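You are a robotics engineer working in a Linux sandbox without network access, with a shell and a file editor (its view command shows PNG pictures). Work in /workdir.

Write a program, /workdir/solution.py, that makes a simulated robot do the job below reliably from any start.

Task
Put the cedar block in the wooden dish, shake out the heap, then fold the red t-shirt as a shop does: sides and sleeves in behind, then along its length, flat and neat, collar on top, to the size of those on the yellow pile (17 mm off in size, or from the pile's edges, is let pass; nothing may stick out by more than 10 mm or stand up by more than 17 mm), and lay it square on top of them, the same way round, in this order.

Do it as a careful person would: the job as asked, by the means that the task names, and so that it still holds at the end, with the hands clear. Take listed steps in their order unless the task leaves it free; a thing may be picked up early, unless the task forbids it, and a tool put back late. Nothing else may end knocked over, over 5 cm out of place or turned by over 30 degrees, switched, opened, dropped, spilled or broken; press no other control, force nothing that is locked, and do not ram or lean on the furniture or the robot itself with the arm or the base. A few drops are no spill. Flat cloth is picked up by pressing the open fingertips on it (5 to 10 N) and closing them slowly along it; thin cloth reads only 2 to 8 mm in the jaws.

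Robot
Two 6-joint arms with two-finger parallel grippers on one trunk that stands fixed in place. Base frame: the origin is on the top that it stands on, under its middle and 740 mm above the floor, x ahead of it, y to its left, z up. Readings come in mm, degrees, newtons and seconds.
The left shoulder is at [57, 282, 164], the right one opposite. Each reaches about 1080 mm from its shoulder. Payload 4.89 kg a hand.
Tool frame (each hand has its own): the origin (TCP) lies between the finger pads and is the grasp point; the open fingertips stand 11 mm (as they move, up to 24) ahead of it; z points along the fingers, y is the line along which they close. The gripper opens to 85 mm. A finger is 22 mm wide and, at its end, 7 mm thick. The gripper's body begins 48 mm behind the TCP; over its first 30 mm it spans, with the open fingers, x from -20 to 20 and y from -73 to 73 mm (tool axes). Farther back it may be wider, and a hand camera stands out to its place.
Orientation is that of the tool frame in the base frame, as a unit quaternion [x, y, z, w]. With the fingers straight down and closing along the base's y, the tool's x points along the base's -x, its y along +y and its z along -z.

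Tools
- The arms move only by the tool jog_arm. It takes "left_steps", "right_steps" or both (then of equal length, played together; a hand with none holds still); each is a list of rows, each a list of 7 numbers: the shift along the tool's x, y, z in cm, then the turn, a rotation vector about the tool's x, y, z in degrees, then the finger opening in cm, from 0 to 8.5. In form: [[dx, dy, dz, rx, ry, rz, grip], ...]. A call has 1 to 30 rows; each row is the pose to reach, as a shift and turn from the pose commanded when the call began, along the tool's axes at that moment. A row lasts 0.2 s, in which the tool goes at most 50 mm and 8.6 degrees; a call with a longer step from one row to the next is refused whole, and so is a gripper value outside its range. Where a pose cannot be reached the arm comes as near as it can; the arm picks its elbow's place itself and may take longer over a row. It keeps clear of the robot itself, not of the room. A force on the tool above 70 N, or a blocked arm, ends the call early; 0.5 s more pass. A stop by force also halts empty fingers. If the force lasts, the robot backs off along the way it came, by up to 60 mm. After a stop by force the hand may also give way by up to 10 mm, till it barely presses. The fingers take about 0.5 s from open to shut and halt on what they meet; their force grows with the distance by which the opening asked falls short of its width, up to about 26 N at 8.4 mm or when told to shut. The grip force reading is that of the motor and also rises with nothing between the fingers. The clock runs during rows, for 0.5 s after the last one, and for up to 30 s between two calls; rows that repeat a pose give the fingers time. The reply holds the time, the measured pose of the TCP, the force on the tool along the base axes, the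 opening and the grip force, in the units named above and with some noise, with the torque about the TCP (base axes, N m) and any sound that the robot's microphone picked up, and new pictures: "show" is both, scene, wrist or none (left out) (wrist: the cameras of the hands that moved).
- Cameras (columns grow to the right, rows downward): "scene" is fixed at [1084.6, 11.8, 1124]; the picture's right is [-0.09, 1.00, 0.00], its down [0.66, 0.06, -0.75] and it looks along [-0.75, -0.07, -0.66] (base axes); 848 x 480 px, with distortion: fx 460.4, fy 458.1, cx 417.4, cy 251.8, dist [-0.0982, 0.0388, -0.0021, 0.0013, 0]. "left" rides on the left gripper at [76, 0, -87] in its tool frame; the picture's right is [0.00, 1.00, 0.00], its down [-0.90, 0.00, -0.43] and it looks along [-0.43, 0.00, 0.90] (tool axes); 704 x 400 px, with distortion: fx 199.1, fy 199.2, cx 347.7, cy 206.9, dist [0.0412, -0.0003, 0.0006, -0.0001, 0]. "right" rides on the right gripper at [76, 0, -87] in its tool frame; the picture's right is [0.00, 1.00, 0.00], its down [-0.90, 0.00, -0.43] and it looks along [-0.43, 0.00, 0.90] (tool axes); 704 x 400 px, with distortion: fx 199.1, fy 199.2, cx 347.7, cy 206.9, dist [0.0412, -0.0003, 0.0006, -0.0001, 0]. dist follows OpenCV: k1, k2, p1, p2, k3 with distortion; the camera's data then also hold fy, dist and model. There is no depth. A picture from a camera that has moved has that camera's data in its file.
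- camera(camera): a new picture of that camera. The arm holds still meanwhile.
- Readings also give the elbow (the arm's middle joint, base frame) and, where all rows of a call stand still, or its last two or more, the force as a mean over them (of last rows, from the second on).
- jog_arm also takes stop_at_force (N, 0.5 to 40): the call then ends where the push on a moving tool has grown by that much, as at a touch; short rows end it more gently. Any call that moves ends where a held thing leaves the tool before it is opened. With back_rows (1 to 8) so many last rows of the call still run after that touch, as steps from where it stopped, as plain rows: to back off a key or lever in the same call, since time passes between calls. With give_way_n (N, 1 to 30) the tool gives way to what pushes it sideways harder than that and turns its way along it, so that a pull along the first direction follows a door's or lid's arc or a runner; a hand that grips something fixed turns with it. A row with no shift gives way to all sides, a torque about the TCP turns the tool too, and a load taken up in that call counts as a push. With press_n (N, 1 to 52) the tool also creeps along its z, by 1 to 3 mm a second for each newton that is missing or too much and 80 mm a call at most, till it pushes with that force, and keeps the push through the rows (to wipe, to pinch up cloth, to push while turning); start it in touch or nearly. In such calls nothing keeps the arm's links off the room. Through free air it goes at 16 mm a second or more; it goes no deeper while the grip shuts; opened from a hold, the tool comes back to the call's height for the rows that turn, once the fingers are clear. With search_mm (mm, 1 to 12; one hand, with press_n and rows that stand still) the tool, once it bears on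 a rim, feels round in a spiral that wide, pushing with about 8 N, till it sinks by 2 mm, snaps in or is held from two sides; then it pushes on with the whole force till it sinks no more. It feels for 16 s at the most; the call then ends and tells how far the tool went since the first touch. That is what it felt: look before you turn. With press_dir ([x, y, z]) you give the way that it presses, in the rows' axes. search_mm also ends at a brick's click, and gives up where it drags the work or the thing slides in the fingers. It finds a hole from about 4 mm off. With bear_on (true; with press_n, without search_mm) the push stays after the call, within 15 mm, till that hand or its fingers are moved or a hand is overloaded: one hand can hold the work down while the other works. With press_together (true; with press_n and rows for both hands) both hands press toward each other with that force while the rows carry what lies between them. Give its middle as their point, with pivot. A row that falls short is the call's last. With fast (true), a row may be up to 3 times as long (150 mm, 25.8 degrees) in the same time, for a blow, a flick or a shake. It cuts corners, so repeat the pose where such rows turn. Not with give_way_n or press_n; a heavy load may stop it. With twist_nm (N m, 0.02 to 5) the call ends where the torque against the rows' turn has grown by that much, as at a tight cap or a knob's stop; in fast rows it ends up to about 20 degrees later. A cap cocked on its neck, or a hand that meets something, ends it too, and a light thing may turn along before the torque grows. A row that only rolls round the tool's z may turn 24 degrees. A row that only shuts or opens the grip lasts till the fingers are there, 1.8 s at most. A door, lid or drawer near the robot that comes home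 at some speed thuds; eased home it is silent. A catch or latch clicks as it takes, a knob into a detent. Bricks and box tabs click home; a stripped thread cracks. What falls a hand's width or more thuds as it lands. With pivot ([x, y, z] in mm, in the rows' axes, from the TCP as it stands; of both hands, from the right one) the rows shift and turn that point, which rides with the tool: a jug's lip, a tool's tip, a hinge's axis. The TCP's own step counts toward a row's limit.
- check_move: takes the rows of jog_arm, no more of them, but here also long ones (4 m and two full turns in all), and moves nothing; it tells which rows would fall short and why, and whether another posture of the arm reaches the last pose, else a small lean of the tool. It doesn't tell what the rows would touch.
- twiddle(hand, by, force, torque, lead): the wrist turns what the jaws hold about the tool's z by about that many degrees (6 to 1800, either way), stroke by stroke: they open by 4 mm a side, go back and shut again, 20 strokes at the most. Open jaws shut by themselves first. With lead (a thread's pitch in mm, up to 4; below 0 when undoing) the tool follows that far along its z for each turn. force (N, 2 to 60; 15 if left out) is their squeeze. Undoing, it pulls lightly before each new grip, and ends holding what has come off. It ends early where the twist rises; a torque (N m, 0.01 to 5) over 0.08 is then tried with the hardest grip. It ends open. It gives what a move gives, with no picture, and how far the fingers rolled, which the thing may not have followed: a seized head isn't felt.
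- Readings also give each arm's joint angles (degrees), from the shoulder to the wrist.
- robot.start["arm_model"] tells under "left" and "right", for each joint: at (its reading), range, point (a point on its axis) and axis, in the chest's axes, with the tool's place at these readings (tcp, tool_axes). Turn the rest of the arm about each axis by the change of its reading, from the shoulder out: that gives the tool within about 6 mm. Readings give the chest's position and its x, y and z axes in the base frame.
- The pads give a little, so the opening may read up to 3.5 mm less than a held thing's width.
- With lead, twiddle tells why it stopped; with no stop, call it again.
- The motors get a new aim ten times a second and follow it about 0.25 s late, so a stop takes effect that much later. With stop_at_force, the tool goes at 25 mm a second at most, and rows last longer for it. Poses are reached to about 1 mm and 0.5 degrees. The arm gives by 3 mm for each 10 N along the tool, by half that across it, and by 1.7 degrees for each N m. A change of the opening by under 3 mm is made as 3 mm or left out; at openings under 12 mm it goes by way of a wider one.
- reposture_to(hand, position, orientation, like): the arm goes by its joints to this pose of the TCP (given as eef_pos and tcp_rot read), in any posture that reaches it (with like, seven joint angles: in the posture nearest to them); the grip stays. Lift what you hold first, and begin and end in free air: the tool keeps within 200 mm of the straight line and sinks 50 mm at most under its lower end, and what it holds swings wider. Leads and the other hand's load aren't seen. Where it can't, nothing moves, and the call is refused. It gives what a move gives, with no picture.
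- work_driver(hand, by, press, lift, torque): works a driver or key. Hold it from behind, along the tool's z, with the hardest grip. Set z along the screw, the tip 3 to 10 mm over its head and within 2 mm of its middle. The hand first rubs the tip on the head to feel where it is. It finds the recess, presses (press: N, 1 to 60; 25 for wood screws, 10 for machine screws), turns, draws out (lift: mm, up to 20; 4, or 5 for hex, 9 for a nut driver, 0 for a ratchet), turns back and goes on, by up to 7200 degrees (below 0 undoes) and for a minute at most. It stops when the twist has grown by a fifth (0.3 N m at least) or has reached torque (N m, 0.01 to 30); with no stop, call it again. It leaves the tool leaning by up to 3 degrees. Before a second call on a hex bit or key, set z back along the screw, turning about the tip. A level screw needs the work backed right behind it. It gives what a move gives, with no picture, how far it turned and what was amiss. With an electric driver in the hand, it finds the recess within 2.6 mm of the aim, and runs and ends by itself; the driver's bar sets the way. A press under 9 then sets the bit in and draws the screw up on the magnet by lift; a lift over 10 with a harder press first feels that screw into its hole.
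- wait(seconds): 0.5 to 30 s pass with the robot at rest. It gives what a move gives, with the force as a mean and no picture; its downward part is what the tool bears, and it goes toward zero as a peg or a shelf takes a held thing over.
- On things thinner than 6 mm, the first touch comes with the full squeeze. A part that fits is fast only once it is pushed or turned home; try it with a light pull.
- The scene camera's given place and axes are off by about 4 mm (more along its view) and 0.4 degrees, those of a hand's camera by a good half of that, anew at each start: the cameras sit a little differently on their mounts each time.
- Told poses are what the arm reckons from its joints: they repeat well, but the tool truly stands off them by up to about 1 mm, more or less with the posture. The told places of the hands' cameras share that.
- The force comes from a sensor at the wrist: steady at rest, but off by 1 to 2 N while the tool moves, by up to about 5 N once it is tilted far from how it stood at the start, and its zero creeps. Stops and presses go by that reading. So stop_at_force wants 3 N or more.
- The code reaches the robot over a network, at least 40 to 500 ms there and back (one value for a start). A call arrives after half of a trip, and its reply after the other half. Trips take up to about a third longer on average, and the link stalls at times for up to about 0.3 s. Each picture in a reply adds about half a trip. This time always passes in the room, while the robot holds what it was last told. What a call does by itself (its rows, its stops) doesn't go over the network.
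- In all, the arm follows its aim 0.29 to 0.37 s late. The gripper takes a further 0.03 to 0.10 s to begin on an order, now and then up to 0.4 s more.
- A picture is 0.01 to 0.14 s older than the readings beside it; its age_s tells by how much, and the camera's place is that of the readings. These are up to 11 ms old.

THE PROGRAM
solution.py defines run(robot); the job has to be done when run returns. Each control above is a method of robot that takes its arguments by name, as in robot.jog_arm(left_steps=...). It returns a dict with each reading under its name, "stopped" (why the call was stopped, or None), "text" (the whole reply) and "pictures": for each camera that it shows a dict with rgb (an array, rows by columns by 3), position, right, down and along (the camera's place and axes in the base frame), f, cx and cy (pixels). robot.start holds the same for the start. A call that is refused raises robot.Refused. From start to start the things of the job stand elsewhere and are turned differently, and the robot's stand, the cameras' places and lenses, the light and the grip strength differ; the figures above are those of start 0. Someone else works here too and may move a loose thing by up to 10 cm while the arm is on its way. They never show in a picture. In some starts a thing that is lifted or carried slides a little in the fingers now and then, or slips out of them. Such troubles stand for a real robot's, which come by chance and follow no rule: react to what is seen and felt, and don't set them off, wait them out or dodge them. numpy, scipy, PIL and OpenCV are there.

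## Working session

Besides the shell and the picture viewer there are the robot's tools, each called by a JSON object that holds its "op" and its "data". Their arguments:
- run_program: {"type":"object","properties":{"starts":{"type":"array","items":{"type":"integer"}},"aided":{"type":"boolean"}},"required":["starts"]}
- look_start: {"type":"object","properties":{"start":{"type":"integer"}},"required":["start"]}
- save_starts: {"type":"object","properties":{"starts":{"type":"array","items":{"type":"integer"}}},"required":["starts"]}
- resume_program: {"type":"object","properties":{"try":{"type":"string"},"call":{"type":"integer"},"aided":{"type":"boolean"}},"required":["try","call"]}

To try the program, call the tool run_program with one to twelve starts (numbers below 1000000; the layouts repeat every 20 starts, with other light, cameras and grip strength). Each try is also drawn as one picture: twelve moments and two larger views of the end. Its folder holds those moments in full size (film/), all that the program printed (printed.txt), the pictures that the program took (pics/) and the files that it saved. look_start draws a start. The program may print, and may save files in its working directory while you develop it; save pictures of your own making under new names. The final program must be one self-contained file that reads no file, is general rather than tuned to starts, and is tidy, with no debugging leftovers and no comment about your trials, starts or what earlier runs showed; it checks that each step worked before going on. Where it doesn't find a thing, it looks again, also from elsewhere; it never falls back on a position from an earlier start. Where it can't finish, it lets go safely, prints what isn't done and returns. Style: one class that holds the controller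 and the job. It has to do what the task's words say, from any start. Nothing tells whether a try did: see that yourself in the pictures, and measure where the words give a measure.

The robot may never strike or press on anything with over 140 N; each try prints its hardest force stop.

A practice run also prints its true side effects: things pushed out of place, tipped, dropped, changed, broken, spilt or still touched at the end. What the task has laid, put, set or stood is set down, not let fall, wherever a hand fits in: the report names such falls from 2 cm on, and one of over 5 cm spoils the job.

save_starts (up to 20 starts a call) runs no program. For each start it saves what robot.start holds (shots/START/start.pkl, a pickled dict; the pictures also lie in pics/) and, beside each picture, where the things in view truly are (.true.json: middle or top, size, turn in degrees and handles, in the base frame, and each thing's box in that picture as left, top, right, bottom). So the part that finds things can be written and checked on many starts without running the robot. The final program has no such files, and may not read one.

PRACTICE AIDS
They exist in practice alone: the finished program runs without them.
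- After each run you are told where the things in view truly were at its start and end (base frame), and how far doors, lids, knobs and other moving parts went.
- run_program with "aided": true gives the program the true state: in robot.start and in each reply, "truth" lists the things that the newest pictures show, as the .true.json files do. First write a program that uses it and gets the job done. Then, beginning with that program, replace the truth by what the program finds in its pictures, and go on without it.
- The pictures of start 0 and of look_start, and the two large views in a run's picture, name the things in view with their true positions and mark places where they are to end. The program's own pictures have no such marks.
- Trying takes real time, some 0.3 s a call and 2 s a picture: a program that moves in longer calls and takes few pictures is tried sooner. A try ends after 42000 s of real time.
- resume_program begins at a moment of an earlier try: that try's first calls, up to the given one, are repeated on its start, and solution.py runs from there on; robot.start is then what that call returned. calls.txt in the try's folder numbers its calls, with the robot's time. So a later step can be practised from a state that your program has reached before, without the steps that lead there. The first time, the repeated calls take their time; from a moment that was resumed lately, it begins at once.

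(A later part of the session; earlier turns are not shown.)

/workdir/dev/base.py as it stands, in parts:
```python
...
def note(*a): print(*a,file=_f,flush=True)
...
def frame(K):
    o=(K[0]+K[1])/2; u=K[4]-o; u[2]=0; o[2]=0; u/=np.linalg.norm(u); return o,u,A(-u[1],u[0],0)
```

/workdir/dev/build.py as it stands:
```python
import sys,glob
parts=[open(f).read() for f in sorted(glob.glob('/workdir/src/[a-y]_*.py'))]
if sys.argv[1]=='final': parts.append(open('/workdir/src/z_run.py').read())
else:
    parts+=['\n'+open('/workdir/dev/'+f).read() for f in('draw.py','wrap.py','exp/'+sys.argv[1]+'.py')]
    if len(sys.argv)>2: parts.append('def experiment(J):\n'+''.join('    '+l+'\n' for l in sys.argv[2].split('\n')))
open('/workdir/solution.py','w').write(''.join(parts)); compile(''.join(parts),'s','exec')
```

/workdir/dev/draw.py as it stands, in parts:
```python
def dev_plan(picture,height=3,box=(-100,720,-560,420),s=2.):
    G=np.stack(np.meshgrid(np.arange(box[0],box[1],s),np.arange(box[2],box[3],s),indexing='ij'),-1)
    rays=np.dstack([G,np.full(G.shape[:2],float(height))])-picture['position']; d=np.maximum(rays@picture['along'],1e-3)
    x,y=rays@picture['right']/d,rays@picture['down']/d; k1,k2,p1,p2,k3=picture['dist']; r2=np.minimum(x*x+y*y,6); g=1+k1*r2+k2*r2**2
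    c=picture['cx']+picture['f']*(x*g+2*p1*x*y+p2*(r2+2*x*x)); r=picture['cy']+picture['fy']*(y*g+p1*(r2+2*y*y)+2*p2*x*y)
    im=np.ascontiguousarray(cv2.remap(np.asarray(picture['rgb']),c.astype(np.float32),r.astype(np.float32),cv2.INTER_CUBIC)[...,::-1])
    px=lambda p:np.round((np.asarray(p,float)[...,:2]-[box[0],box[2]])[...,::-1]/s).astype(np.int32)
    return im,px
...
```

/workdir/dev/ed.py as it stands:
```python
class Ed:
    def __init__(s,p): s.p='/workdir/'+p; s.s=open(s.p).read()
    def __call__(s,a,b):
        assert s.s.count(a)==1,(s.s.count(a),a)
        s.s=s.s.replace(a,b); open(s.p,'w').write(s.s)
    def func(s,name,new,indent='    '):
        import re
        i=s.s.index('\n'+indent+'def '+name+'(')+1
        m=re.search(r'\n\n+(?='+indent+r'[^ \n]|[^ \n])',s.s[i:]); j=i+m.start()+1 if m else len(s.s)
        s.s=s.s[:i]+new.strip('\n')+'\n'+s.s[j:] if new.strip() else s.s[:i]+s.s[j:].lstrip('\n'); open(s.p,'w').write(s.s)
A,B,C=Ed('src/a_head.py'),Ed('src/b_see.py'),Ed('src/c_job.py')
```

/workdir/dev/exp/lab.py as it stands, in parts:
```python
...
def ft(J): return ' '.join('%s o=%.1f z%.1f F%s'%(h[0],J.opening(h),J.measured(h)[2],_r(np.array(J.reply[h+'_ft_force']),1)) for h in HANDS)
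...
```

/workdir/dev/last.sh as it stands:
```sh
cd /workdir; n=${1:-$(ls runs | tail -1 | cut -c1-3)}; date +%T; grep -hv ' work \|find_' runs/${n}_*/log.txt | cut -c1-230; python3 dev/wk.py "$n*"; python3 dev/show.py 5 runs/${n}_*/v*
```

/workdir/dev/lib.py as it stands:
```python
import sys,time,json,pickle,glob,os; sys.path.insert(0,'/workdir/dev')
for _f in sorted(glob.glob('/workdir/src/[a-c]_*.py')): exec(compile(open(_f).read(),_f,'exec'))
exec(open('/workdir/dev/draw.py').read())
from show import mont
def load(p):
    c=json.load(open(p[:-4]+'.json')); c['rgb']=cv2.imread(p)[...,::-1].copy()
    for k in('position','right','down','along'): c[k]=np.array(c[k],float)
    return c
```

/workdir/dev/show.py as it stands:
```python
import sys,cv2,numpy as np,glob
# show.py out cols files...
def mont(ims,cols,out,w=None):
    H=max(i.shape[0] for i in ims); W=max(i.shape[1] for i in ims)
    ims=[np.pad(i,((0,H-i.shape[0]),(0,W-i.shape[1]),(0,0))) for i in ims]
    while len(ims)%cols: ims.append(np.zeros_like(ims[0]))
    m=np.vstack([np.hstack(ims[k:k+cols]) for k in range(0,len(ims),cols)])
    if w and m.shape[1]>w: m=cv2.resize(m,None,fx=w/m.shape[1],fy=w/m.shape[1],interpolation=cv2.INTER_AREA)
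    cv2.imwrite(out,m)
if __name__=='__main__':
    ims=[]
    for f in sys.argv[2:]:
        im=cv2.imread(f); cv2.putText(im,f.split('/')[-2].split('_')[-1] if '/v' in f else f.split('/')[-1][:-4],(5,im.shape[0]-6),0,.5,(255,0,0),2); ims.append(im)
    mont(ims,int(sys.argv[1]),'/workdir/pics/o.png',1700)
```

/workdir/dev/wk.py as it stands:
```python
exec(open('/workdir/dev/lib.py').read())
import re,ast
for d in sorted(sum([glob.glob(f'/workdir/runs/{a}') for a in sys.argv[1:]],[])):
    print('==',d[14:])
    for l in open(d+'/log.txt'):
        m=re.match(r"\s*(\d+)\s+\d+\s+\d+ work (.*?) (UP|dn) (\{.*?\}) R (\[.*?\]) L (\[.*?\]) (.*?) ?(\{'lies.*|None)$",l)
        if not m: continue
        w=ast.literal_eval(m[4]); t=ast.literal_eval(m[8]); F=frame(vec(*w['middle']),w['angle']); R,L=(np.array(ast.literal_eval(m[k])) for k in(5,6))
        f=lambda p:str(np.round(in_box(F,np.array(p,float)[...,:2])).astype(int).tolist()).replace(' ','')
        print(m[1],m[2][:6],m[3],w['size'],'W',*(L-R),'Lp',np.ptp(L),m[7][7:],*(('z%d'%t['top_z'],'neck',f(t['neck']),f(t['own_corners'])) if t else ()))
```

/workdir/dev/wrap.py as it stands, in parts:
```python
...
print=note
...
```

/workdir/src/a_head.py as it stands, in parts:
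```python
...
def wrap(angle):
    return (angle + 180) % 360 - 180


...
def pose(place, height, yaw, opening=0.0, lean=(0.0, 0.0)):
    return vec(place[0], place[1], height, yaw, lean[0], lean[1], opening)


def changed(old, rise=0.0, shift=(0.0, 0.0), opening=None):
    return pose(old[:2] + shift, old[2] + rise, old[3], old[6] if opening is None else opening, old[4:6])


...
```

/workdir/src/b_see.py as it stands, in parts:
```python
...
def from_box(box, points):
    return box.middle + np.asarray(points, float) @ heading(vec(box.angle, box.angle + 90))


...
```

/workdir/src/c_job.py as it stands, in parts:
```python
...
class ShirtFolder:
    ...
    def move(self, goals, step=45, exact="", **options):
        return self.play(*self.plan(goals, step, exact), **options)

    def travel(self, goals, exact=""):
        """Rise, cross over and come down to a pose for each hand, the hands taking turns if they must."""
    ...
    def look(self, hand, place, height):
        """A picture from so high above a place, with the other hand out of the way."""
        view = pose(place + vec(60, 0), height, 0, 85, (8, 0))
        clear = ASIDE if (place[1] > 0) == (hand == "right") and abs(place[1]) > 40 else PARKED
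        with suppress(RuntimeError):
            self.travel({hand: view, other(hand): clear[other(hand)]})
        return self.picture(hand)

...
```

```bash
cd /workdir && sh dev/last.sh; python3 dev/build.py lab "setup(J,'8:70',(352,-105,101.))
collar_down(J,J.see_work(),half=76,land=(16,16),tilt=5,step=140,n=7,p=2,arc=.37)
J.see_work()"
```

```text
22:14:27
  2   211     2 collar feet [[179, 72], [182, -68]] [[-198, 73], [-201, -67]] {'land': (16, 16), 'tilt': 5, 'step': 46, 'p': 2, 'arc': 0.25}
  5   221    39 pinched l[384, 87, -1, -169, -1, 5] o=3.3 F[-1, 4, 12] r[247, 56, -1, 11, -13, 3] o=6.3 F[0, 3, 10]
  5   221    39 arc leans {'left': [[0, 8], [0, 2], [0, 0], [0, 0], [0, 0], [0, 0], [0, 0], [0, 0], [0, 0]], 'right': [[-10, 0], [-6, -2], [0, -8], [8, -16], [10, -22], [4, -12], [0, -2], [0, 0], [0, 0]]}
  6   225    96 release l o=2.2 z15.5 F[0.5, 0.5, 1.7] r o=5.9 z17.7 F[0.0, 0.7, 1.2] [[457, -289, 16, -169, 0, 0], [319, -313, 16, 11, 0, 0]]
== 031_start8
2 strip dn [437, 177] W 172 173 175 178 178 176 179 178 Lp 4  z23 neck [205,-9] [[-214,-37],[-203,4],[139,-52],[110,53]]
10 packet UP [215, 183] W 180 181 183 184 183 185 183 181 Lp 2  z40 neck [-93,-8] [[-103,-43],[-97,5],[-30,-47],[41,21]]
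```

{"op": "resume_program", "data": {"try": "029_start8", "call": 93, "aided": true}}

```text
start 8: the program ran to its end; ended at 233 s after 10 calls; force stops 0; side effects: none; picture: runs/032_start8/film.png
truly, at the start (base frame, mm): cedar block middle [466.0, 214.0, 51.0], turned 74.0 degrees; wooden dish top [479.0, -528.0, 5.0], turned 89.0 degrees; red t-shirt middle [102.0, 175.0, 31.0], its own corners (two of the hem, then the upper outer ends) [[168.0, 162.0, 2.0], [110.0, 171.0, 2.0], [90.0, 277.0, 1.0], [139.0, 90.0, 1.0]], the middle of its top edge [5.0, 205.0, 2.0], 21% lying open; folded child t-shirt middle [450.0, 224.0, 31.0], turned 60.0 degrees; folded child t-shirt middle [454.0, 225.0, 10.0], turned 58.0 degrees
truly, at the end (base frame, mm): cedar block middle [478.0, -527.0, 14.0], turned 0.0 degrees; wooden dish top [479.0, -528.0, 5.0], turned 89.0 degrees; red t-shirt middle [377.0, -227.0, 13.0], its own corners (two of the hem, then the upper outer ends) [[433.0, -312.0, 10.0], [386.0, -312.0, 12.0], [434.0, -273.0, 15.0], [336.0, -239.0, 9.0]], the middle of its top edge [400.0, -329.0, 2.0], 26% lying open; folded child t-shirt middle [449.0, 223.0, 31.0], turned 59.0 degrees; folded child t-shirt middle [453.0, 224.0, 10.0], turned 57.0 degrees
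ok 232 197
```

```bash
cd /workdir && sh dev/last.sh; python3 dev/show.py 4 runs/03[012]*/v010_work*
```

```text
22:18:36
  2   211     2 collar feet [[176, 78], [181, -74]] [[-195, 79], [-200, -73]] {'land': (16, 16), 'tilt': 5, 'step': 140, 'n': 7, 'p': 2, 'arc': 0.37}
  5   221    63 pinched l[390, 87, -1, -169, -1, 5] o=4.1 F[-1, 2, 12] r[242, 53, -1, 11, -13, 3] o=5.9 F[0, 1, 7]
  5   221    63 arc leans {'left': [[0, 6], [0, 1], [0, 0], [0, 0]], 'right': [[-16, 8], [-15, 20], [-10, 30], [-8, 24]]}
  6   223   132 release l o=4.1 z17.0 F[0.1, 1.6, 2.4] r o=5.5 z16.7 F[-0.2, 0.9, 1.9] [[463, -287, 16, -169, 0, 0], [312, -312, 16, 11, -8, 18]]
== 032_start8
2 strip dn [437, 177] W 172 173 175 178 178 176 179 178 Lp 4  z23 neck [205,-9] [[-214,-37],[-203,4],[139,-52],[110,53]]
10 packet UP [224, 178] W 176 178 176 178 179 180 180 184 Lp 5  z36 neck [-94,-8] [[-82,-43],[-75,3],[-43,-50],[4,43]]
```

View /workdir/pics/o.png

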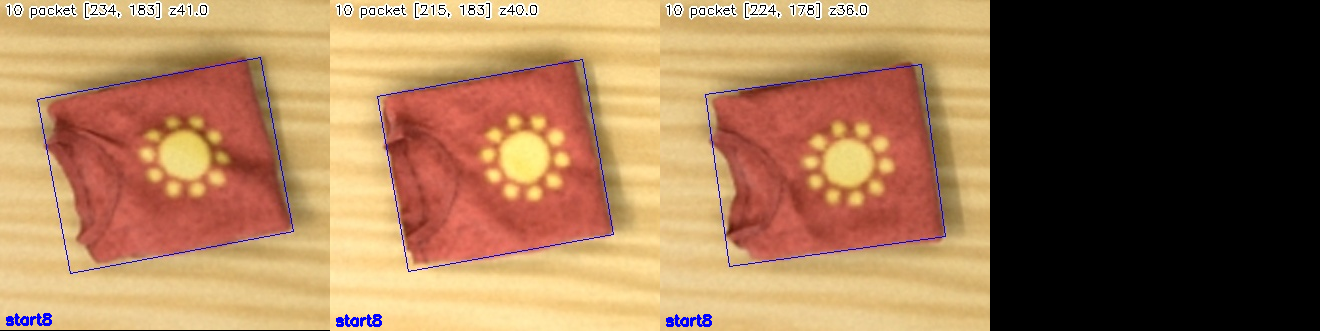

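```bash
cd /workdir && cat >> dev/exp/lab.py <<'E'
def stereo(J):
    for d in((-45,-50),(-45,50),(25,50),(25,-50)): J.look('left',J.pile.middle+d,175)
def pat(J,pts,z=56,op=60):
    g=frame(J.pile.middle,J.pile.angle+180)
    for p in pts:
        s=pose(from_box(g,p),z,wrap(g.angle),op); J.travel({'left':changed(s,40)}); J.move({'left':[s,s,s,changed(s,40)]},20); note('pat',ft(J))
E
python3 - <<'E'
exec(open('/workdir/dev/ed.py').read())
C("end = frame(from_box(goal, pair.mean(0)), goal.angle)","end = frame(from_box(goal, pair.mean(0) - (4, 0)), goal.angle)")
E
python3 dev/build.py lab "setup(J,'8:70',(377,-232,100.))
J.stack(J.see_work()); J.see_work(); stereo(J)
pat(J,[(92,0),(92,50),(92,-50),(40,0),(-10,0)]); J.see_work()"
```

```text
(no output)
```

{"op": "resume_program", "data": {"try": "032_start8", "call": 103, "aided": true}}

```text
start 8: the program ran to its end; ended at 288 s after 32 calls; force stops 0; side effects: none; picture: runs/033_start8/film.png
truly, at the start (base frame, mm): cedar block middle [466.0, 214.0, 51.0], turned 74.0 degrees; wooden dish top [479.0, -528.0, 5.0], turned 89.0 degrees; red t-shirt middle [102.0, 175.0, 31.0], its own corners (two of the hem, then the upper outer ends) [[168.0, 162.0, 2.0], [110.0, 171.0, 2.0], [90.0, 277.0, 1.0], [139.0, 90.0, 1.0]], the middle of its top edge [5.0, 205.0, 2.0], 21% lying open; folded child t-shirt middle [450.0, 224.0, 31.0], turned 60.0 degrees; folded child t-shirt middle [454.0, 225.0, 10.0], turned 58.0 degrees
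truly, at the end (base frame, mm): cedar block middle [478.0, -527.0, 14.0], turned 0.0 degrees; wooden dish top [479.0, -528.0, 5.0], turned 89.0 degrees; red t-shirt middle [457.0, 211.0, 53.0], its own corners (two of the hem, then the upper outer ends) [[345.0, 217.0, 53.0], [377.0, 258.0, 51.0], [388.0, 193.0, 56.0], [468.0, 260.0, 50.0]], the middle of its top edge [362.0, 255.0, 53.0], 28% lying open; folded child t-shirt middle [450.0, 223.0, 31.0], turned 59.0 degrees; folded child t-shirt middle [453.0, 224.0, 10.0], turned 57.0 degrees; wooden dish middle [479.0, -528.0, 12.0], turned 89.0 degrees
ok 288 729
```

```bash
cd /workdir && sh dev/last.sh; ls runs/033*/pics
```

```text
22:31:55
  2   234   192 == stack
  7   246   275 pinched l[300, -164, 0, 10, -12, -2] o=8.1 F[0, 4, 14] r[434, -140, 0, 190, 12, 2] o=5.2 F[0, 5, 17]
  9   256   560 release l[567, 231, 53, -119, 0, 0] o=4.8 F[-2, 1, 6] r[502, 111, 53, 61, 0, 0] o=3.7 F[0, 1, 1]
 22   272   637 pat l o=60.3 z95.8 F[1.0, 0.5, -0.2] r o=85.1 z279.0 F[0.0, -0.4, 0.1]
 24   275   662 pat l o=60.3 z95.7 F[0.8, -0.6, -0.4] r o=85.1 z279.0 F[-0.1, -0.5, 0.0]
 26   279   686 pat l o=60.3 z95.6 F[0.7, -0.2, -0.3] r o=85.1 z279.0 F[-0.1, -0.1, -0.1]
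 28   282   706 pat l o=60.3 z95.6 F[0.7, -0.3, 0.1] r o=85.1 z279.0 F[-0.1, 0.0, 0.2]
 30   286   726 pat l o=60.3 z96.1 F[0.7, -0.2, -0.4] r o=85.1 z279.0 F[-0.1, -0.4, -0.1]
== 033_start8
2 packet UP [225, 178] W 175 178 176 177 178 180 182 184 Lp 4  z36 neck [-95,-9] [[-83,-44],[-76,2],[-44,-51],[3,42]]
12 packet UP [219, 185] W 184 186 183 185 186 184 182 178 Lp 3 9.8 off [5.6, -4.8] turn 2.5 out 7.6 z72 neck [-104,-7] [[-101,-49],[-92,2],[-52,-50],[-13,47]]
32 packet UP [220, 185] W 185 186 184 186 186 184 181 178 Lp 3 10.1 off [6.0, -4.7] turn 2.4 out 7.9 z70 neck [-104,-8] [[-101,-49],[-92,2],[-52,-50],[-13,47]]
134_right.json
134_right.png
137_right.json
137_right.png
139_left.json
139_left.png
149_left.json
149_left.png
151_left.json
151_left.png
153_left.json
153_left.png
155_left.json
155_left.png
157_left.json
157_left.png
170_left.json
170_left.png
```

View /workdir/pics/o.png

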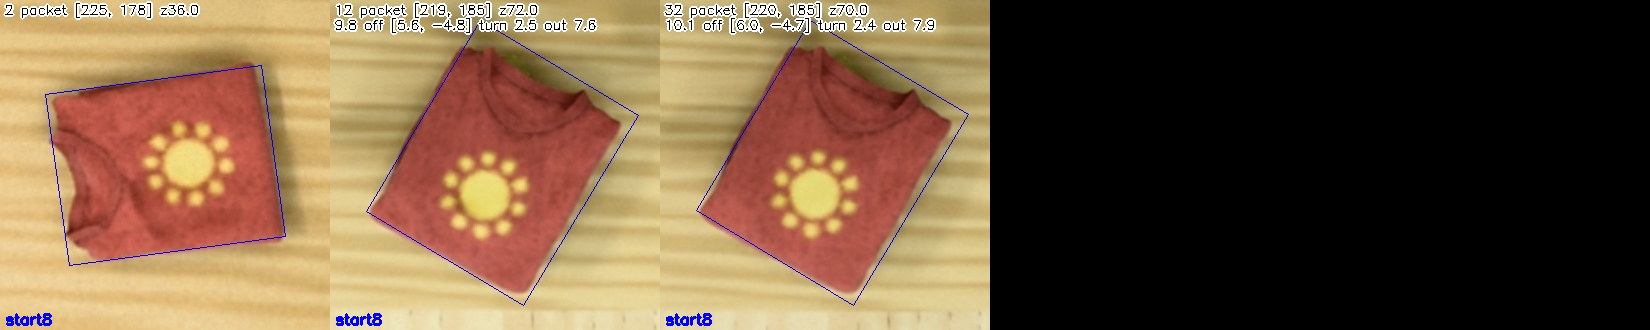

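```bash
cd /workdir && cat > dev/hmap.py <<'E'
exec(open('/workdir/dev/lib.py').read())
def hmap(files,mid,zs=np.arange(0,92,1.5)):
    P=[load(f) for f in files]; box=(mid[0]-170,mid[0]+170,mid[1]-170,mid[1]+170); S=[]
    for z in zs:
        G=[];M=[]
        for p in P:
            im=dev_plan(p,z,box,1.)[0].astype(np.float32); g=np.log(im[...,2]+10); m=ndimage.minimum_filter(im[...,2],7)>50
            g=g-ndimage.gaussian_filter(g,3); g/=np.sqrt(ndimage.gaussian_filter(g*g,4))+1e-3; G.append(g*m); M.append(m*1.)
        n=sum(ndimage.gaussian_filter(G[i]*G[j],4) for i in range(len(P)) for j in range(i)); d=sum(ndimage.gaussian_filter(M[i]*M[j],4) for i in range(len(P)) for j in range(i))
        S.append(n/(d+.5))
    H=zs[np.argmax(S,0)]; return H,dev_plan(P[-1],58,box,1.)[0]
if __name__=='__main__':
    H,im=hmap(sys.argv[3:],(float(sys.argv[1]),float(sys.argv[2]))); H=ndimage.median_filter(H,5)
    red=ndimage.binary_erosion(ndimage.binary_fill_holes(im[...,2]>1.6*im[...,1].astype(float)+5),iterations=5); print(np.percentile(H[red],[5,25,50,75,95,99]))
    c=cv2.applyColorMap(np.clip((H-40)*255/40,0,255).astype(np.uint8),cv2.COLORMAP_JET); mont([cv2.resize(x,None,fx=1.17,fy=1.17) for x in(im,c)]+[cv2.imread(f)[:,150:550] for f in sys.argv[-2:]],4,'/workdir/pics/o.png')
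E
python3 dev/hmap.py 450 224 runs/033*/pics/15[1357]_left.png
```

```text
[52.5 55.5 60.  63.  66.  79.5]
```

View /workdir/pics/o.png

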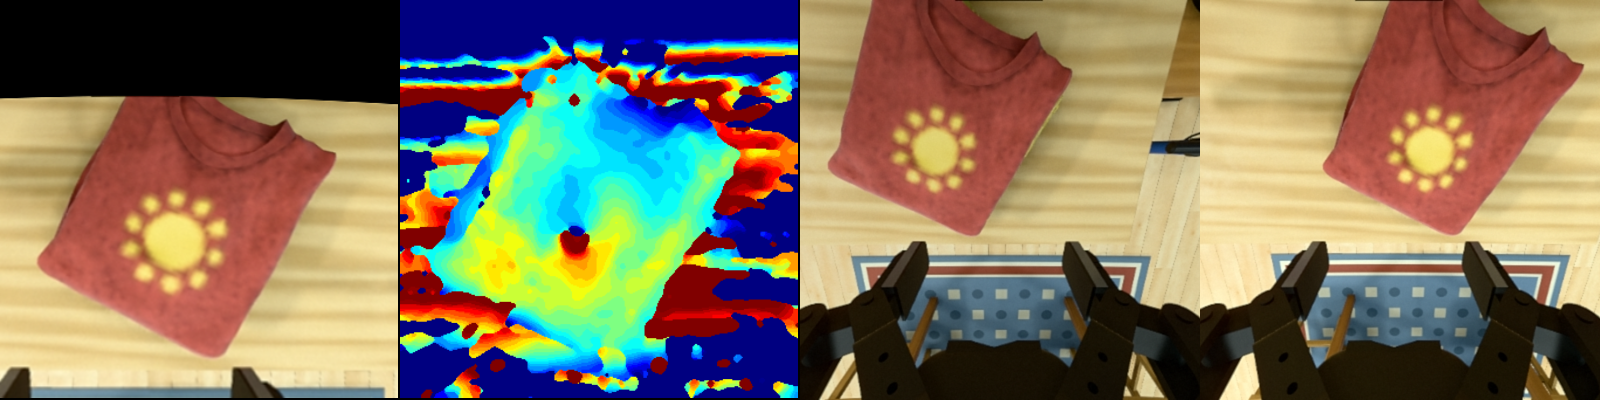

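```bash
cd /workdir && grep -B4 -A1 "fell short" runs/028_start0/log.txt | cut -c1-330 | head -40; python3 dev/lg.py 028 6:0:200 | sed 's/the force on the tool passed.*//' | grep -v TEXT | cut -c1-330
```

```text
195   653  6386 release l[463, -118, 10, -181, 0, 0] o=3.9 F[0, 0, 0] r[140, -112, 10, 19, 10, 3] o=3.9 F[1, 0, 3]
199   663  6423 cloth top0.69 hem0.86 ov0.89 w41 UP whole {'lies_open': 0.64, 'top_z': 37, 'own_corners': [[220, 44, 8], [114, -152, 2], [374, -171, 1], [412, 66, 13]], 'neck': [483, -33, 2]}
199   663  6423 == relay
202   680  6610 pinched l[156, 64, 0, -96, 0, 0] o=4.7 F[3, -1, 13] r[132, -158, 4, 114, -10, 22] o=6.2 F[2, 1, 33]
203   685  6680 setback: an arm fell short of its pose
205   692  6755 hung [450, -100, 490, 90, 249] l[450, 25, 490, -91, 0, 0] o=4.3 F[1, -1, 0] r[450, -225, 490, 119, 0, 0] o=4.7 F[1, 1, 0]
--
207   701  6885 release l[142, 75, 7, -91, 0, 0] o=4.3 F[1, -1, 2] r[142, -175, 9, 119, 16, 16] o=4.3 F[4, 1, 10]
210   709  6940 cloth top0.71 hem0.86 ov0.89 w31 UP whole {'lies_open': 0.71, 'top_z': 35, 'own_corners': [[199, 48, 13], [98, -165, 10], [394, -178, 1], [400, 74, 12]], 'neck': [479, -19, 2]}
210   709  6940 == relay
213   726  7165 pinched l[136, 70, 0, -92, 0, 0] o=4.7 F[2, 0, 11] r[128, -176, 4, 88, 1, 24] o=5.1 F[8, -2, 29]
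214   731  7269 setback: an arm fell short of its pose
216   737  7379 hung [450, -100, 490, 90, 270] l[450, 35, 490, -91, 0, 0] o=4.3 F[1, -2, 0] r[450, -235, 490, 89, 0, 0] o=4.7 F[1, 1, 1]
--
238   834  8852 release l[155, 91, 7, -96, 0, 0] o=3.5 F[0, -1, 1] r[127, -169, 9, 84, 16, 16] o=4.7 F[2, 0, 3]
241   843  8898 cloth top0.67 hem0.88 ov0.90 w33 UP whole {'lies_open': 0.68, 'top_z': 35, 'own_corners': [[206, 55, 12], [100, -153, 11], [381, -175, 1], [416, 50, 13]], 'neck': [482, -52, 2]}
241   843  8898 == relay
244   860  9137 pinched l[146, 78, 0, -96, 0, 0] o=6.2 F[3, -1, 14] r[120, -162, 4, 84, 3, 24] o=7.0 F[6, -4, 30]
245   865  9256 setback: an arm fell short of its pose
247   872  9385 hung [450, -100, 490, 90, 268] l[450, 34, 490, -91, 0, 0] o=3.5 F[1, -3, 1] r[450, -234, 490, 89, 0, 0] o=5.5 F[1, 4, 0]
== 6
31 setback: stopped in row 3 (left hand): 
38 setback: stopped in row 6 (left hand): 
45 setback: stopped in row 6 (left hand): 
49 cloth top0.00 hem0.35 ov0.46 w36 dn 0.22   == draw_out   pinched l[70,116,0,0] o=7.2 F4    lay at [60,-61,72]
59 cloth top0.62 hem0.12 ov0.40 w37 dn 0.27   == open_up   == draw_out   pinched l[306,-112,0,0] o=4.8 F13    lay at [60,-61,72]
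69 cloth top0.41 hem0.33 ov0.48 w34 dn 0.41   == open_up   pinched l[34,-108,2,-25,11,-5] o=4.8 F22 r[454,-72,0,185] o=4.3 F13   lay at [154,20,120]
84 setback: stopped in row 4 (right hand): 
93 setback: stopped in row 5 (right hand): 
97 cloth top0.33 hem0.53 ov0.58 w33 dn 0.48   == draw_out   pinched l[318,-190,0,0] o=3.6 F11    lay at [60,-61,72]
107 cloth top0.27 hem0.31 ov0.35 w23 dn 0.33   == open_up   pinched l[50,-86,4,-14,23,-6] o=4.3 F22 r[480,-196,0,166] o=6.5 F18   lay at [153,-120,114]
119 cloth top0.28 hem0.55 ov0.64 w21 dn 0.57   == open_up   pinched l[58,86,2,24,11,5] o=3.6 F43 r[340,56,0,174] o=4.3 F10   lay at [84,-27,78]
131 cloth top0.81 hem0.78 ov0.92 w35 dn 0.83   == relay   pinched l[390,-192,2,-174,12,1] o=4.3 F12 r[132,-218,4,36,19,14] o=4.0 F16   lay at [83,-73,78]
140 setback: the shirt does not come to lie flat
145 setback: stopped in row 4 (right hand): 
149 cloth top0.67 hem0.96 ov0.91 w22 UP 0.84   == relay   pinched l[462,-54,-1,-107] o=3.6 F12 r[384,-316,0,73] o=4.8 F4   lay at [72,-50,78]
159 cloth top0.94 hem0.98 ov0.91 w15 dn 0.86   == relay   pinched l[444,4,0,-101] o=4.3 F6 r[396,-240,0,79] o=3.6 F3   lay at [83,-85,78]
172 setback: stopped in row 4 (right hand): 
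176 cloth top0.95 hem0.96 ov0.95 w15 UP 0.92   == first_side
```

```bash
cd /workdir && awk '$1>=20 && $1<=49' runs/028_start6/log.txt | cut -c1-250; awk '$1>=134 && $1<=210' runs/028_start0/log.txt | grep -v 'release\|hung' | cut -c1-200;  python3 dev/show.py 6 $(ls runs/028_start6/v* | head -18)
```

```text
 21    34    42 find_dish {'middle': [321, -503], 'angle': 10.9, 'size': [166, 116]}
 22    34    42 find_block {'middle': [317, -504], 'angle': 9.0, 'size': [73, 38], 'floor': np.int64(6)}
 24    37    45 find_pile {'middle': [296, 209], 'angle': 214.3, 'size': [223, 187]}
 26    39    48 cloth top0.61 hem0.00 ov0.23 w9 dn CUT {'lies_open': 0.2, 'top_z': 107, 'own_corners': [[41, 147, 2], [-17, 156, 2], [-37, 264, 1], [11, 75, 1]], 'neck': [-121, 192, 2]}
 28    41    51 cloth top0.49 hem0.00 ov0.36 w13 dn CUT {'lies_open': 0.2, 'top_z': 107, 'own_corners': [[41, 147, 2], [-17, 156, 2], [-37, 264, 1], [11, 75, 1]], 'neck': [-121, 192, 2]}
 28    41    51 == draw_out
 31    48   123   TEXT stopped in row 3 (left hand): the force on the tool passed its limit at 92 N (the readings are from after the stop); the commanded pose is now the measured one
 31    49   123 setback: stopped in row 3 (left hand): the force on the tool passed its limit at 92 N (the readings are from after the stop); the commanded pose is now the measured one
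 32    50   144 release l[54, 130, 10, 0, 1, -1] o=7.6 F[0, 0, 1] r[480, -520, 280, 0, 0, 0] o=85.2 F[0, 0, 0]
 35    55   190 cloth top0.52 hem0.00 ov0.36 w13 dn whole {'lies_open': 0.21, 'top_z': 85, 'own_corners': [[39, 141, 1], [-17, 157, 2], [-37, 264, 1], [13, 73, 1]], 'neck': [-121, 190, 2]}
 35    55   190 == draw_out
 38    61   290   TEXT stopped in row 6 (left hand): the force on the tool passed its limit at 78 N (the readings are from after the stop); the commanded pose is now the measured one
 38    64   290 setback: stopped in row 6 (left hand): the force on the tool passed its limit at 78 N (the readings are from after the stop); the commanded pose is now the measured one
 39    65   311 release l[62, 131, 10, 0, 0, 0] o=8.4 F[0, 0, 0] r[480, -520, 280, 0, 0, 0] o=85.2 F[0, 0, 0]
 42    71   347 cloth top0.00 hem0.33 ov0.45 w34 dn whole {'lies_open': 0.21, 'top_z': 83, 'own_corners': [[35, 139, 1], [-16, 158, 2], [-37, 264, 1], [17, 74, 1]], 'neck': [-121, 187, 2]}
 42    71   347 == draw_out
 45    77   430   TEXT stopped in row 6 (left hand): the force on the tool passed its limit at 82 N (the readings are from after the stop); the commanded pose is now the measured one
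 45    80   430 setback: stopped in row 6 (left hand): the force on the tool passed its limit at 82 N (the readings are from after the stop); the commanded pose is now the measured one
 46    80   445 release l[67, 121, 10, 0, 0, 0] o=7.9 F[0, 0, 0] r[480, -520, 280, 0, 0, 0] o=85.2 F[0, 0, 0]
 49    86   478 cloth top0.00 hem0.35 ov0.46 w36 dn whole {'lies_open': 0.22, 'top_z': 83, 'own_corners': [[37, 138, 1], [-15, 158, 1], [-38, 263, 1], [19, 72, 1]], 'neck': [-121, 185, 2]}
 49    86   478 == draw_out
134   433  3635 cloth top0.79 hem0.94 ov0.94 w14 dn whole {'lies_open': 0.92, 'top_z': 25, 'own_corners': [[78, -184, 8], [256, 38, 13], [585, -85, 7], [300, -448, 8]], 'neck': [502, -311, 2]}
134   433  3635 == relay
139   455  3798 pinched l[94, -182, 4, 81, 4, 24] o=4.3 F[2, -1, 12] r[260, 20, 4, 201, 22, 8] o=5.1 F[1, -3, 16]
142   468  4042 lay at [188, -260, 120]
147   486  4277 cloth top0.78 hem0.98 ov0.95 w18 UP whole {'lies_open': 0.88, 'top_z': 31, 'own_corners': [[111, -124, 13], [256, -368, 16], [549, -265, 1], [344, 94, 5]], 'neck': [525, -84, 2]}
147   486  4277 == first_side
151   503  4493 pinched l[535, -181, 0, -154, 0, 0] o=5.1 F[-1, 1, 9] r[227, -328, 4, 26, 22, 10] o=5.5 F[2, 1, 17]
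153   511  4662 lay at [270, -120, 102]
158   527  4868 work None dn {'middle': [379, -71], 'angle': 105.1, 'size': [407, 244]} R [-75, -113, -118, -121, -167, -200, -168, -82] L [135, 120, 122, 123, 123, 122, 122, 123]  {'lies_open': 0.65,
158   527  4868 setback: the shirt does not lie neatly
160   530  4872 cloth top0.61 hem0.86 ov0.87 w43 dn whole {'lies_open': 0.65, 'top_z': 43, 'own_corners': [[452, -174, 2], [323, -267, 38], [377, 51, 13], [551, 79, 7]], 'neck': [298, 101, 2]}
160   530  4872 == relay
164   540  4991   TEXT stopped in row 4 (right hand): the force on the tool passed its limit at 84 N (the readings are from after the stop); the commanded pose is now the measured one
164   543  4991 setback: stopped in row 4 (right hand): the force on the tool passed its limit at 84 N (the readings are from after the stop); the commanded pose is now the measured one
169   553  5076 cloth top0.60 hem0.86 ov0.86 w43 dn whole {'lies_open': 0.64, 'top_z': 40, 'own_corners': [[454, -176, 2], [321, -261, 28], [378, 42, 13], [550, 75, 8]], 'neck': [298, 92, 2]}
169   553  5076 == relay
173   571  5278 pinched l[504, -182, 0, -151, 0, 0] o=5.1 F[0, 1, 5] r[314, -286, 0, 29, 0, 0] o=7.0 F[-1, 0, 5]
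175   578  5436 lay at [165, -73, 90]
180   595  5642 cloth top0.70 hem0.86 ov0.91 w42 UP whole {'lies_open': 0.65, 'top_z': 39, 'own_corners': [[222, 4, 16], [142, -175, 1], [462, -202, 7], [413, 61, 14]], 'neck': [495, -15, 4]}
180   595  5642 == relay
183   611  5854 pinched l[158, 40, 0, -91, 0, 0] o=6.2 F[3, 0, 14] r[154, -188, 4, 59, 12, 21] o=6.2 F[3, -1, 8]
185   621  6044 lay at [141, -39, 84]
190   638  6267 cloth top0.72 hem0.86 ov0.90 w36 UP whole {'lies_open': 0.68, 'top_z': 36, 'own_corners': [[215, 55, 7], [123, -158, 3], [374, -171, 1], [411, 76, 13]], 'neck': [483, -22, 2]}
190   638  6267 == first_side
194   649  6358   TEXT stopped in row 4 (right hand): the force on the tool passed its limit at 94 N (the readings are from after the stop); the commanded pose is now the measured one
194   652  6358 setback: stopped in row 4 (right hand): the force on the tool passed its limit at 94 N (the readings are from after the stop); the commanded pose is now the measured one
199   663  6423 cloth top0.69 hem0.86 ov0.89 w41 UP whole {'lies_open': 0.64, 'top_z': 37, 'own_corners': [[220, 44, 8], [114, -152, 2], [374, -171, 1], [412, 66, 13]], 'neck': [483, -33, 2]}
199   663  6423 == relay
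202   680  6610 pinched l[156, 64, 0, -96, 0, 0] o=4.7 F[3, -1, 13] r[132, -158, 4, 114, -10, 22] o=6.2 F[2, 1, 33]
203   685  6680 setback: an arm fell short of its pose
205   692  6755 lay at [142, -50, 90]
210   709  6940 cloth top0.71 hem0.86 ov0.89 w31 UP whole {'lies_open': 0.71, 'top_z': 35, 'own_corners': [[199, 48, 13], [98, -165, 10], [394, -178, 1], [400, 74, 12]], 'neck': [479, -19, 2]}
210   709  6940 == relay
```

View /workdir/pics/o.png

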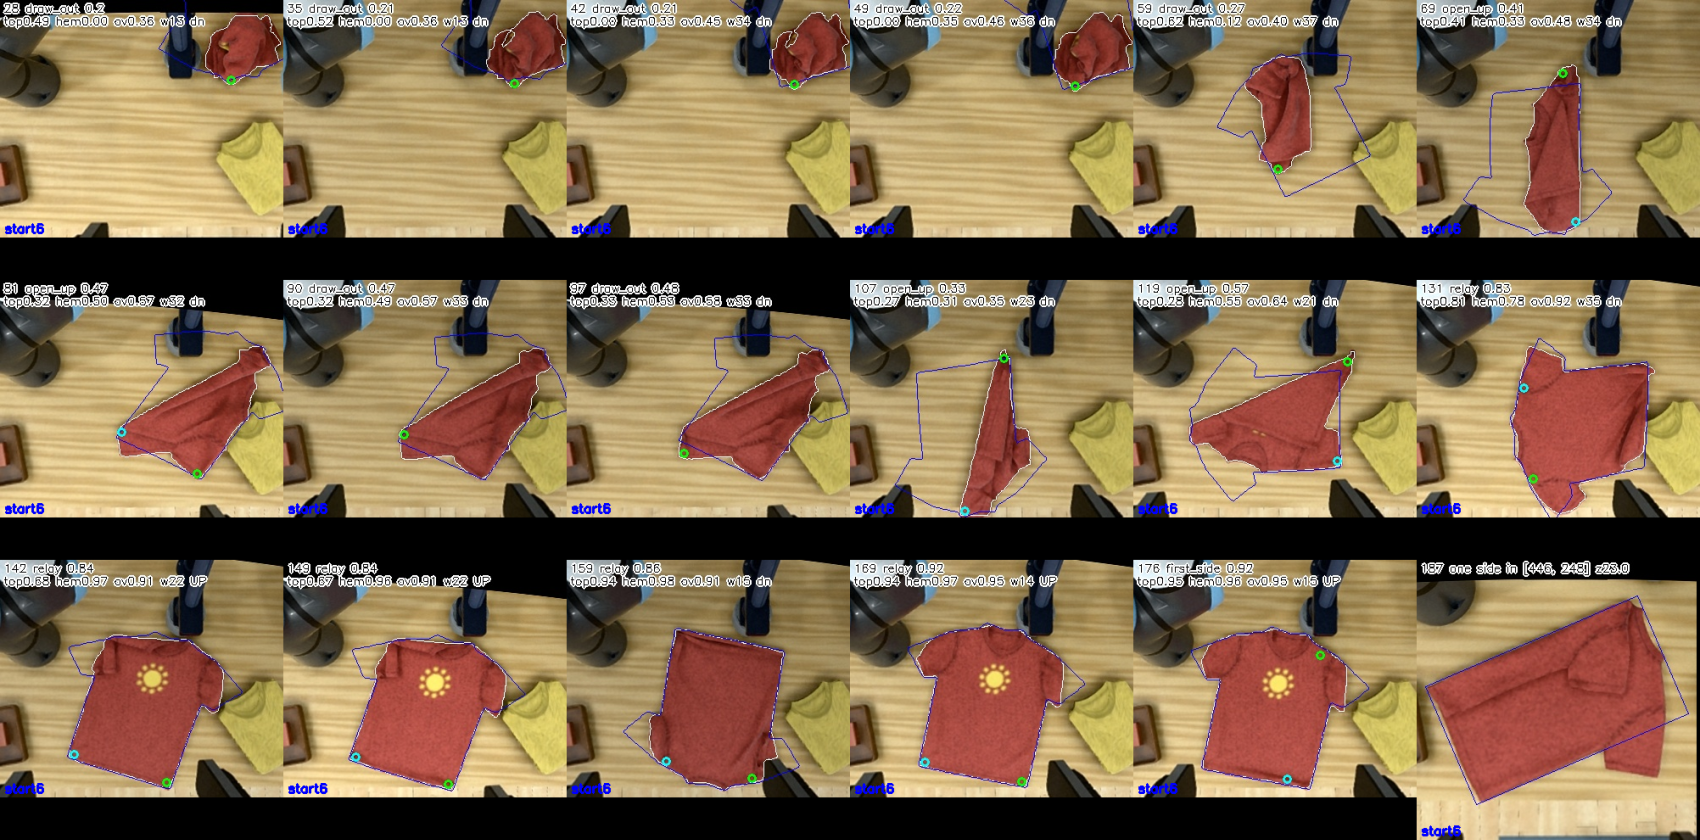

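```bash
cd /workdir && python3 dev/show.py 6 $(ls runs/028_start0/v* | sed -n '3,5p;12,26p') $(ls runs/028_start1/v* | sed -n '1,6p'); grep -h "cloth top" runs/015*/log.txt runs/028*/log.txt | sed -E "s/.*cloth (top.*) (whole|CUT) \{'lies_open': ([0-9.]+), 'top_z': ([0-9]+).*/\3 z\4 \1/" | awk '{ov=substr($5,3)+0; if (ov>=0.85) print}' | sort -r | awk '{printf "%s | ", $0; if (NR%4==0) print ""}'
```

```text
0.98 z19 top0.90 hem0.98 ov0.98 w14 dn | 0.96 z27 top0.85 hem0.98 ov0.96 w17 UP | 0.95 z28 top0.94 hem0.94 ov0.96 w14 UP | 0.95 z27 top0.90 hem0.98 ov0.96 w14 UP | 
0.94 z32 top0.80 hem0.99 ov0.94 w15 dn | 0.94 z25 top0.88 hem0.98 ov0.96 w11 dn | 0.94 z21 top0.91 hem0.97 ov0.95 w16 UP | 0.93 z25 top0.82 hem0.93 ov0.94 w15 dn | 
0.93 z20 top0.83 hem0.93 ov0.95 w16 dn | 0.93 z16 top0.80 hem0.92 ov0.95 w20 dn | 0.92 z26 top0.84 hem0.98 ov0.94 w14 UP | 0.92 z25 top0.79 hem0.94 ov0.94 w14 dn | 
0.92 z24 top0.94 hem0.97 ov0.95 w14 UP | 0.92 z23 top0.95 hem0.96 ov0.95 w15 UP | 0.91 z34 top0.84 hem0.97 ov0.94 w16 UP | 0.91 z34 top0.78 hem0.98 ov0.94 w17 dn | 
0.91 z33 top0.95 hem0.97 ov0.94 w13 UP | 0.91 z29 top0.89 hem0.92 ov0.93 w15 UP | 0.9 z29 top0.75 hem0.97 ov0.94 w16 UP | 0.89 z50 top0.85 hem0.98 ov0.93 w16 dn | 
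0.89 z31 top0.83 hem0.96 ov0.93 w15 dn | 0.89 z30 top0.88 hem0.98 ov0.93 w12 UP | 0.88 z31 top0.78 hem0.98 ov0.95 w18 UP | 0.87 z25 top0.83 hem0.97 ov0.91 w10 dn | 
0.87 z25 top0.73 hem0.96 ov0.92 w12 UP | 0.86 z36 top0.77 hem0.90 ov0.93 w13 dn | 0.86 z32 top0.94 hem0.98 ov0.91 w15 dn | 0.84 z31 top0.68 hem0.97 ov0.91 w22 UP | 
0.84 z31 top0.67 hem0.96 ov0.91 w22 UP | 0.83 z46 top0.81 hem0.78 ov0.92 w35 dn | 0.81 z36 top0.51 hem0.91 ov0.90 w19 UP | 0.81 z31 top0.34 hem0.97 ov0.91 w22 UP | 
0.79 z44 top0.70 hem0.64 ov0.89 w27 dn | 0.79 z37 top0.46 hem0.97 ov0.90 w26 UP | 0.76 z37 top0.60 hem0.94 ov0.89 w17 dn | 0.76 z32 top0.75 hem0.94 ov0.89 w16 dn | 
0.75 z34 top0.41 hem0.98 ov0.88 w40 dn | 0.74 z40 top0.62 hem0.92 ov0.88 w17 dn | 0.72 z25 top0.29 hem0.98 ov0.85 w41 dn | 0.71 z35 top0.71 hem0.86 ov0.89 w31 UP | 
0.71 z24 top0.22 hem0.95 ov0.85 w41 dn | 0.7 z39 top0.66 hem0.89 ov0.90 w31 UP | 0.7 z37 top0.70 hem0.82 ov0.89 w31 UP | 0.7 z36 top0.68 hem0.83 ov0.89 w34 UP | 
0.68 z36 top0.72 hem0.86 ov0.90 w36 UP | 0.68 z35 top0.67 hem0.88 ov0.90 w33 UP | 0.66 z40 top0.65 hem0.87 ov0.89 w40 UP | 0.65 z43 top0.61 hem0.86 ov0.87 w43 dn | 
0.65 z39 top0.70 hem0.86 ov0.91 w42 UP | 0.64 z40 top0.60 hem0.86 ov0.86 w43 dn | 0.64 z37 top0.69 hem0.86 ov0.89 w41 UP | 0.62 z27 top0.63 hem0.76 ov0.87 w46 dn | 
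```

View /workdir/pics/o.png

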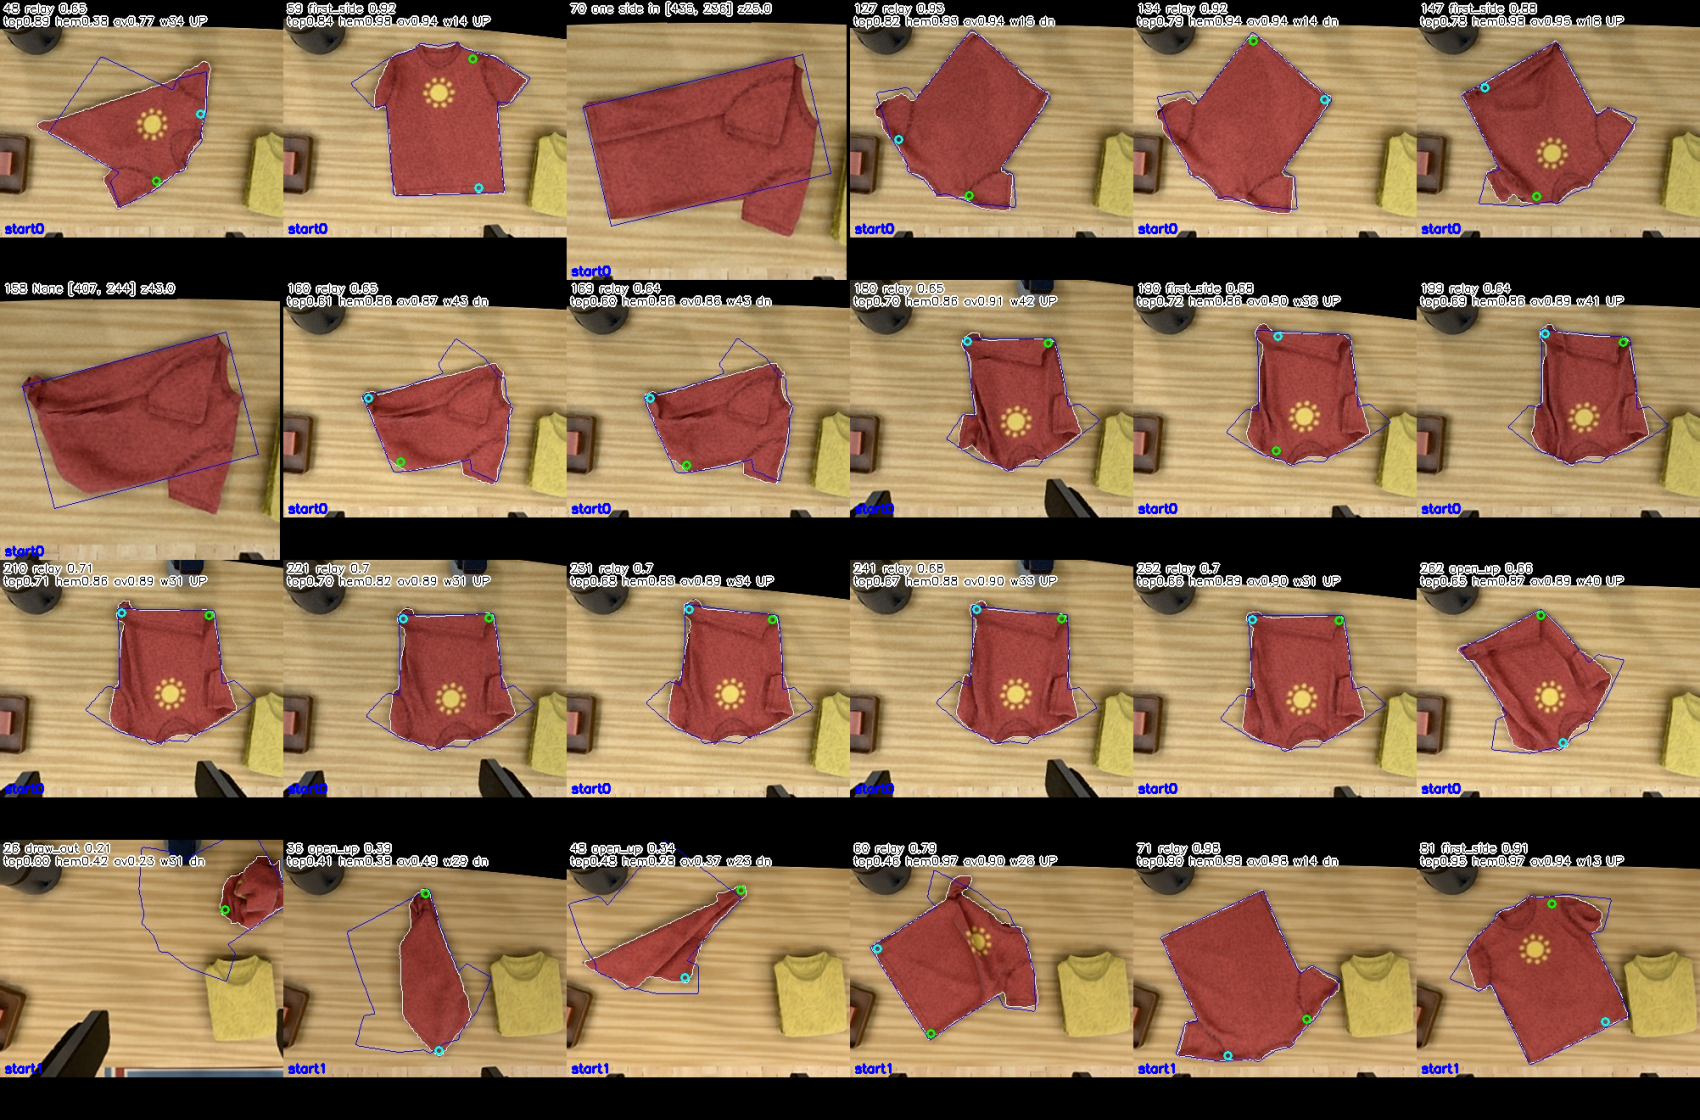

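```bash
cd /workdir && python3 - <<'E'
exec(open('/workdir/dev/ed.py').read())
L=Ed('dev/exp/lab.py')
L("hembite=29,**k)","hembite=29,up=0,**k)")
L("(0,1)); J.work=frame(from_box(work,(0,fold-91))","(0,1))+((0,0),(up,0)); J.work=frame(from_box(work,(0,fold-91))")
C("for rise in (12, 6, 2, 0)]","for rise in (13, 8, 5, 3, 1, 0)]")
E
python3 dev/build.py lab "setup(J,'8:70')
second_side(J,J.see_work(),W=(170,188),hembite=22,up=12,land=(9,12),p=2,step=140,n=7)
collar_down(J,J.see_work(),half=76,L=232,land=(16,16),tilt=5,step=140,n=7,p=2,arc=.37)
J.stack(J.see_work()); J.see_work()"
```

```text
(no output)
```

{"op": "resume_program", "data": {"try": "028_start8", "call": 70, "aided": true}}

```text
start 8: the program ran to its end; ended at 255 s after 26 calls; force stops 0; side effects: none; picture: runs/034_start8/film.png
truly, at the start (base frame, mm): cedar block middle [466.0, 214.0, 51.0], turned 74.0 degrees; wooden dish top [479.0, -528.0, 5.0], turned 89.0 degrees; red t-shirt middle [102.0, 175.0, 31.0], its own corners (two of the hem, then the upper outer ends) [[168.0, 162.0, 2.0], [110.0, 171.0, 2.0], [90.0, 277.0, 1.0], [139.0, 90.0, 1.0]], the middle of its top edge [5.0, 205.0, 2.0], 21% lying open; folded child t-shirt middle [450.0, 224.0, 31.0], turned 60.0 degrees; folded child t-shirt middle [454.0, 225.0, 10.0], turned 58.0 degrees
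truly, at the end (base frame, mm): cedar block middle [478.0, -527.0, 14.0], turned 0.0 degrees; wooden dish top [479.0, -528.0, 5.0], turned 89.0 degrees; red t-shirt middle [452.0, 209.0, 53.0], its own corners (two of the hem, then the upper outer ends) [[349.0, 212.0, 51.0], [374.0, 253.0, 51.0], [394.0, 200.0, 65.0], [406.0, 192.0, 46.0]], the middle of its top edge [361.0, 261.0, 49.0], 28% lying open; folded child t-shirt middle [449.0, 223.0, 31.0], turned 59.0 degrees; folded child t-shirt middle [453.0, 224.0, 10.0], turned 57.0 degrees; wooden dish middle [479.0, -528.0, 12.0], turned 89.0 degrees
ok 254 694
```

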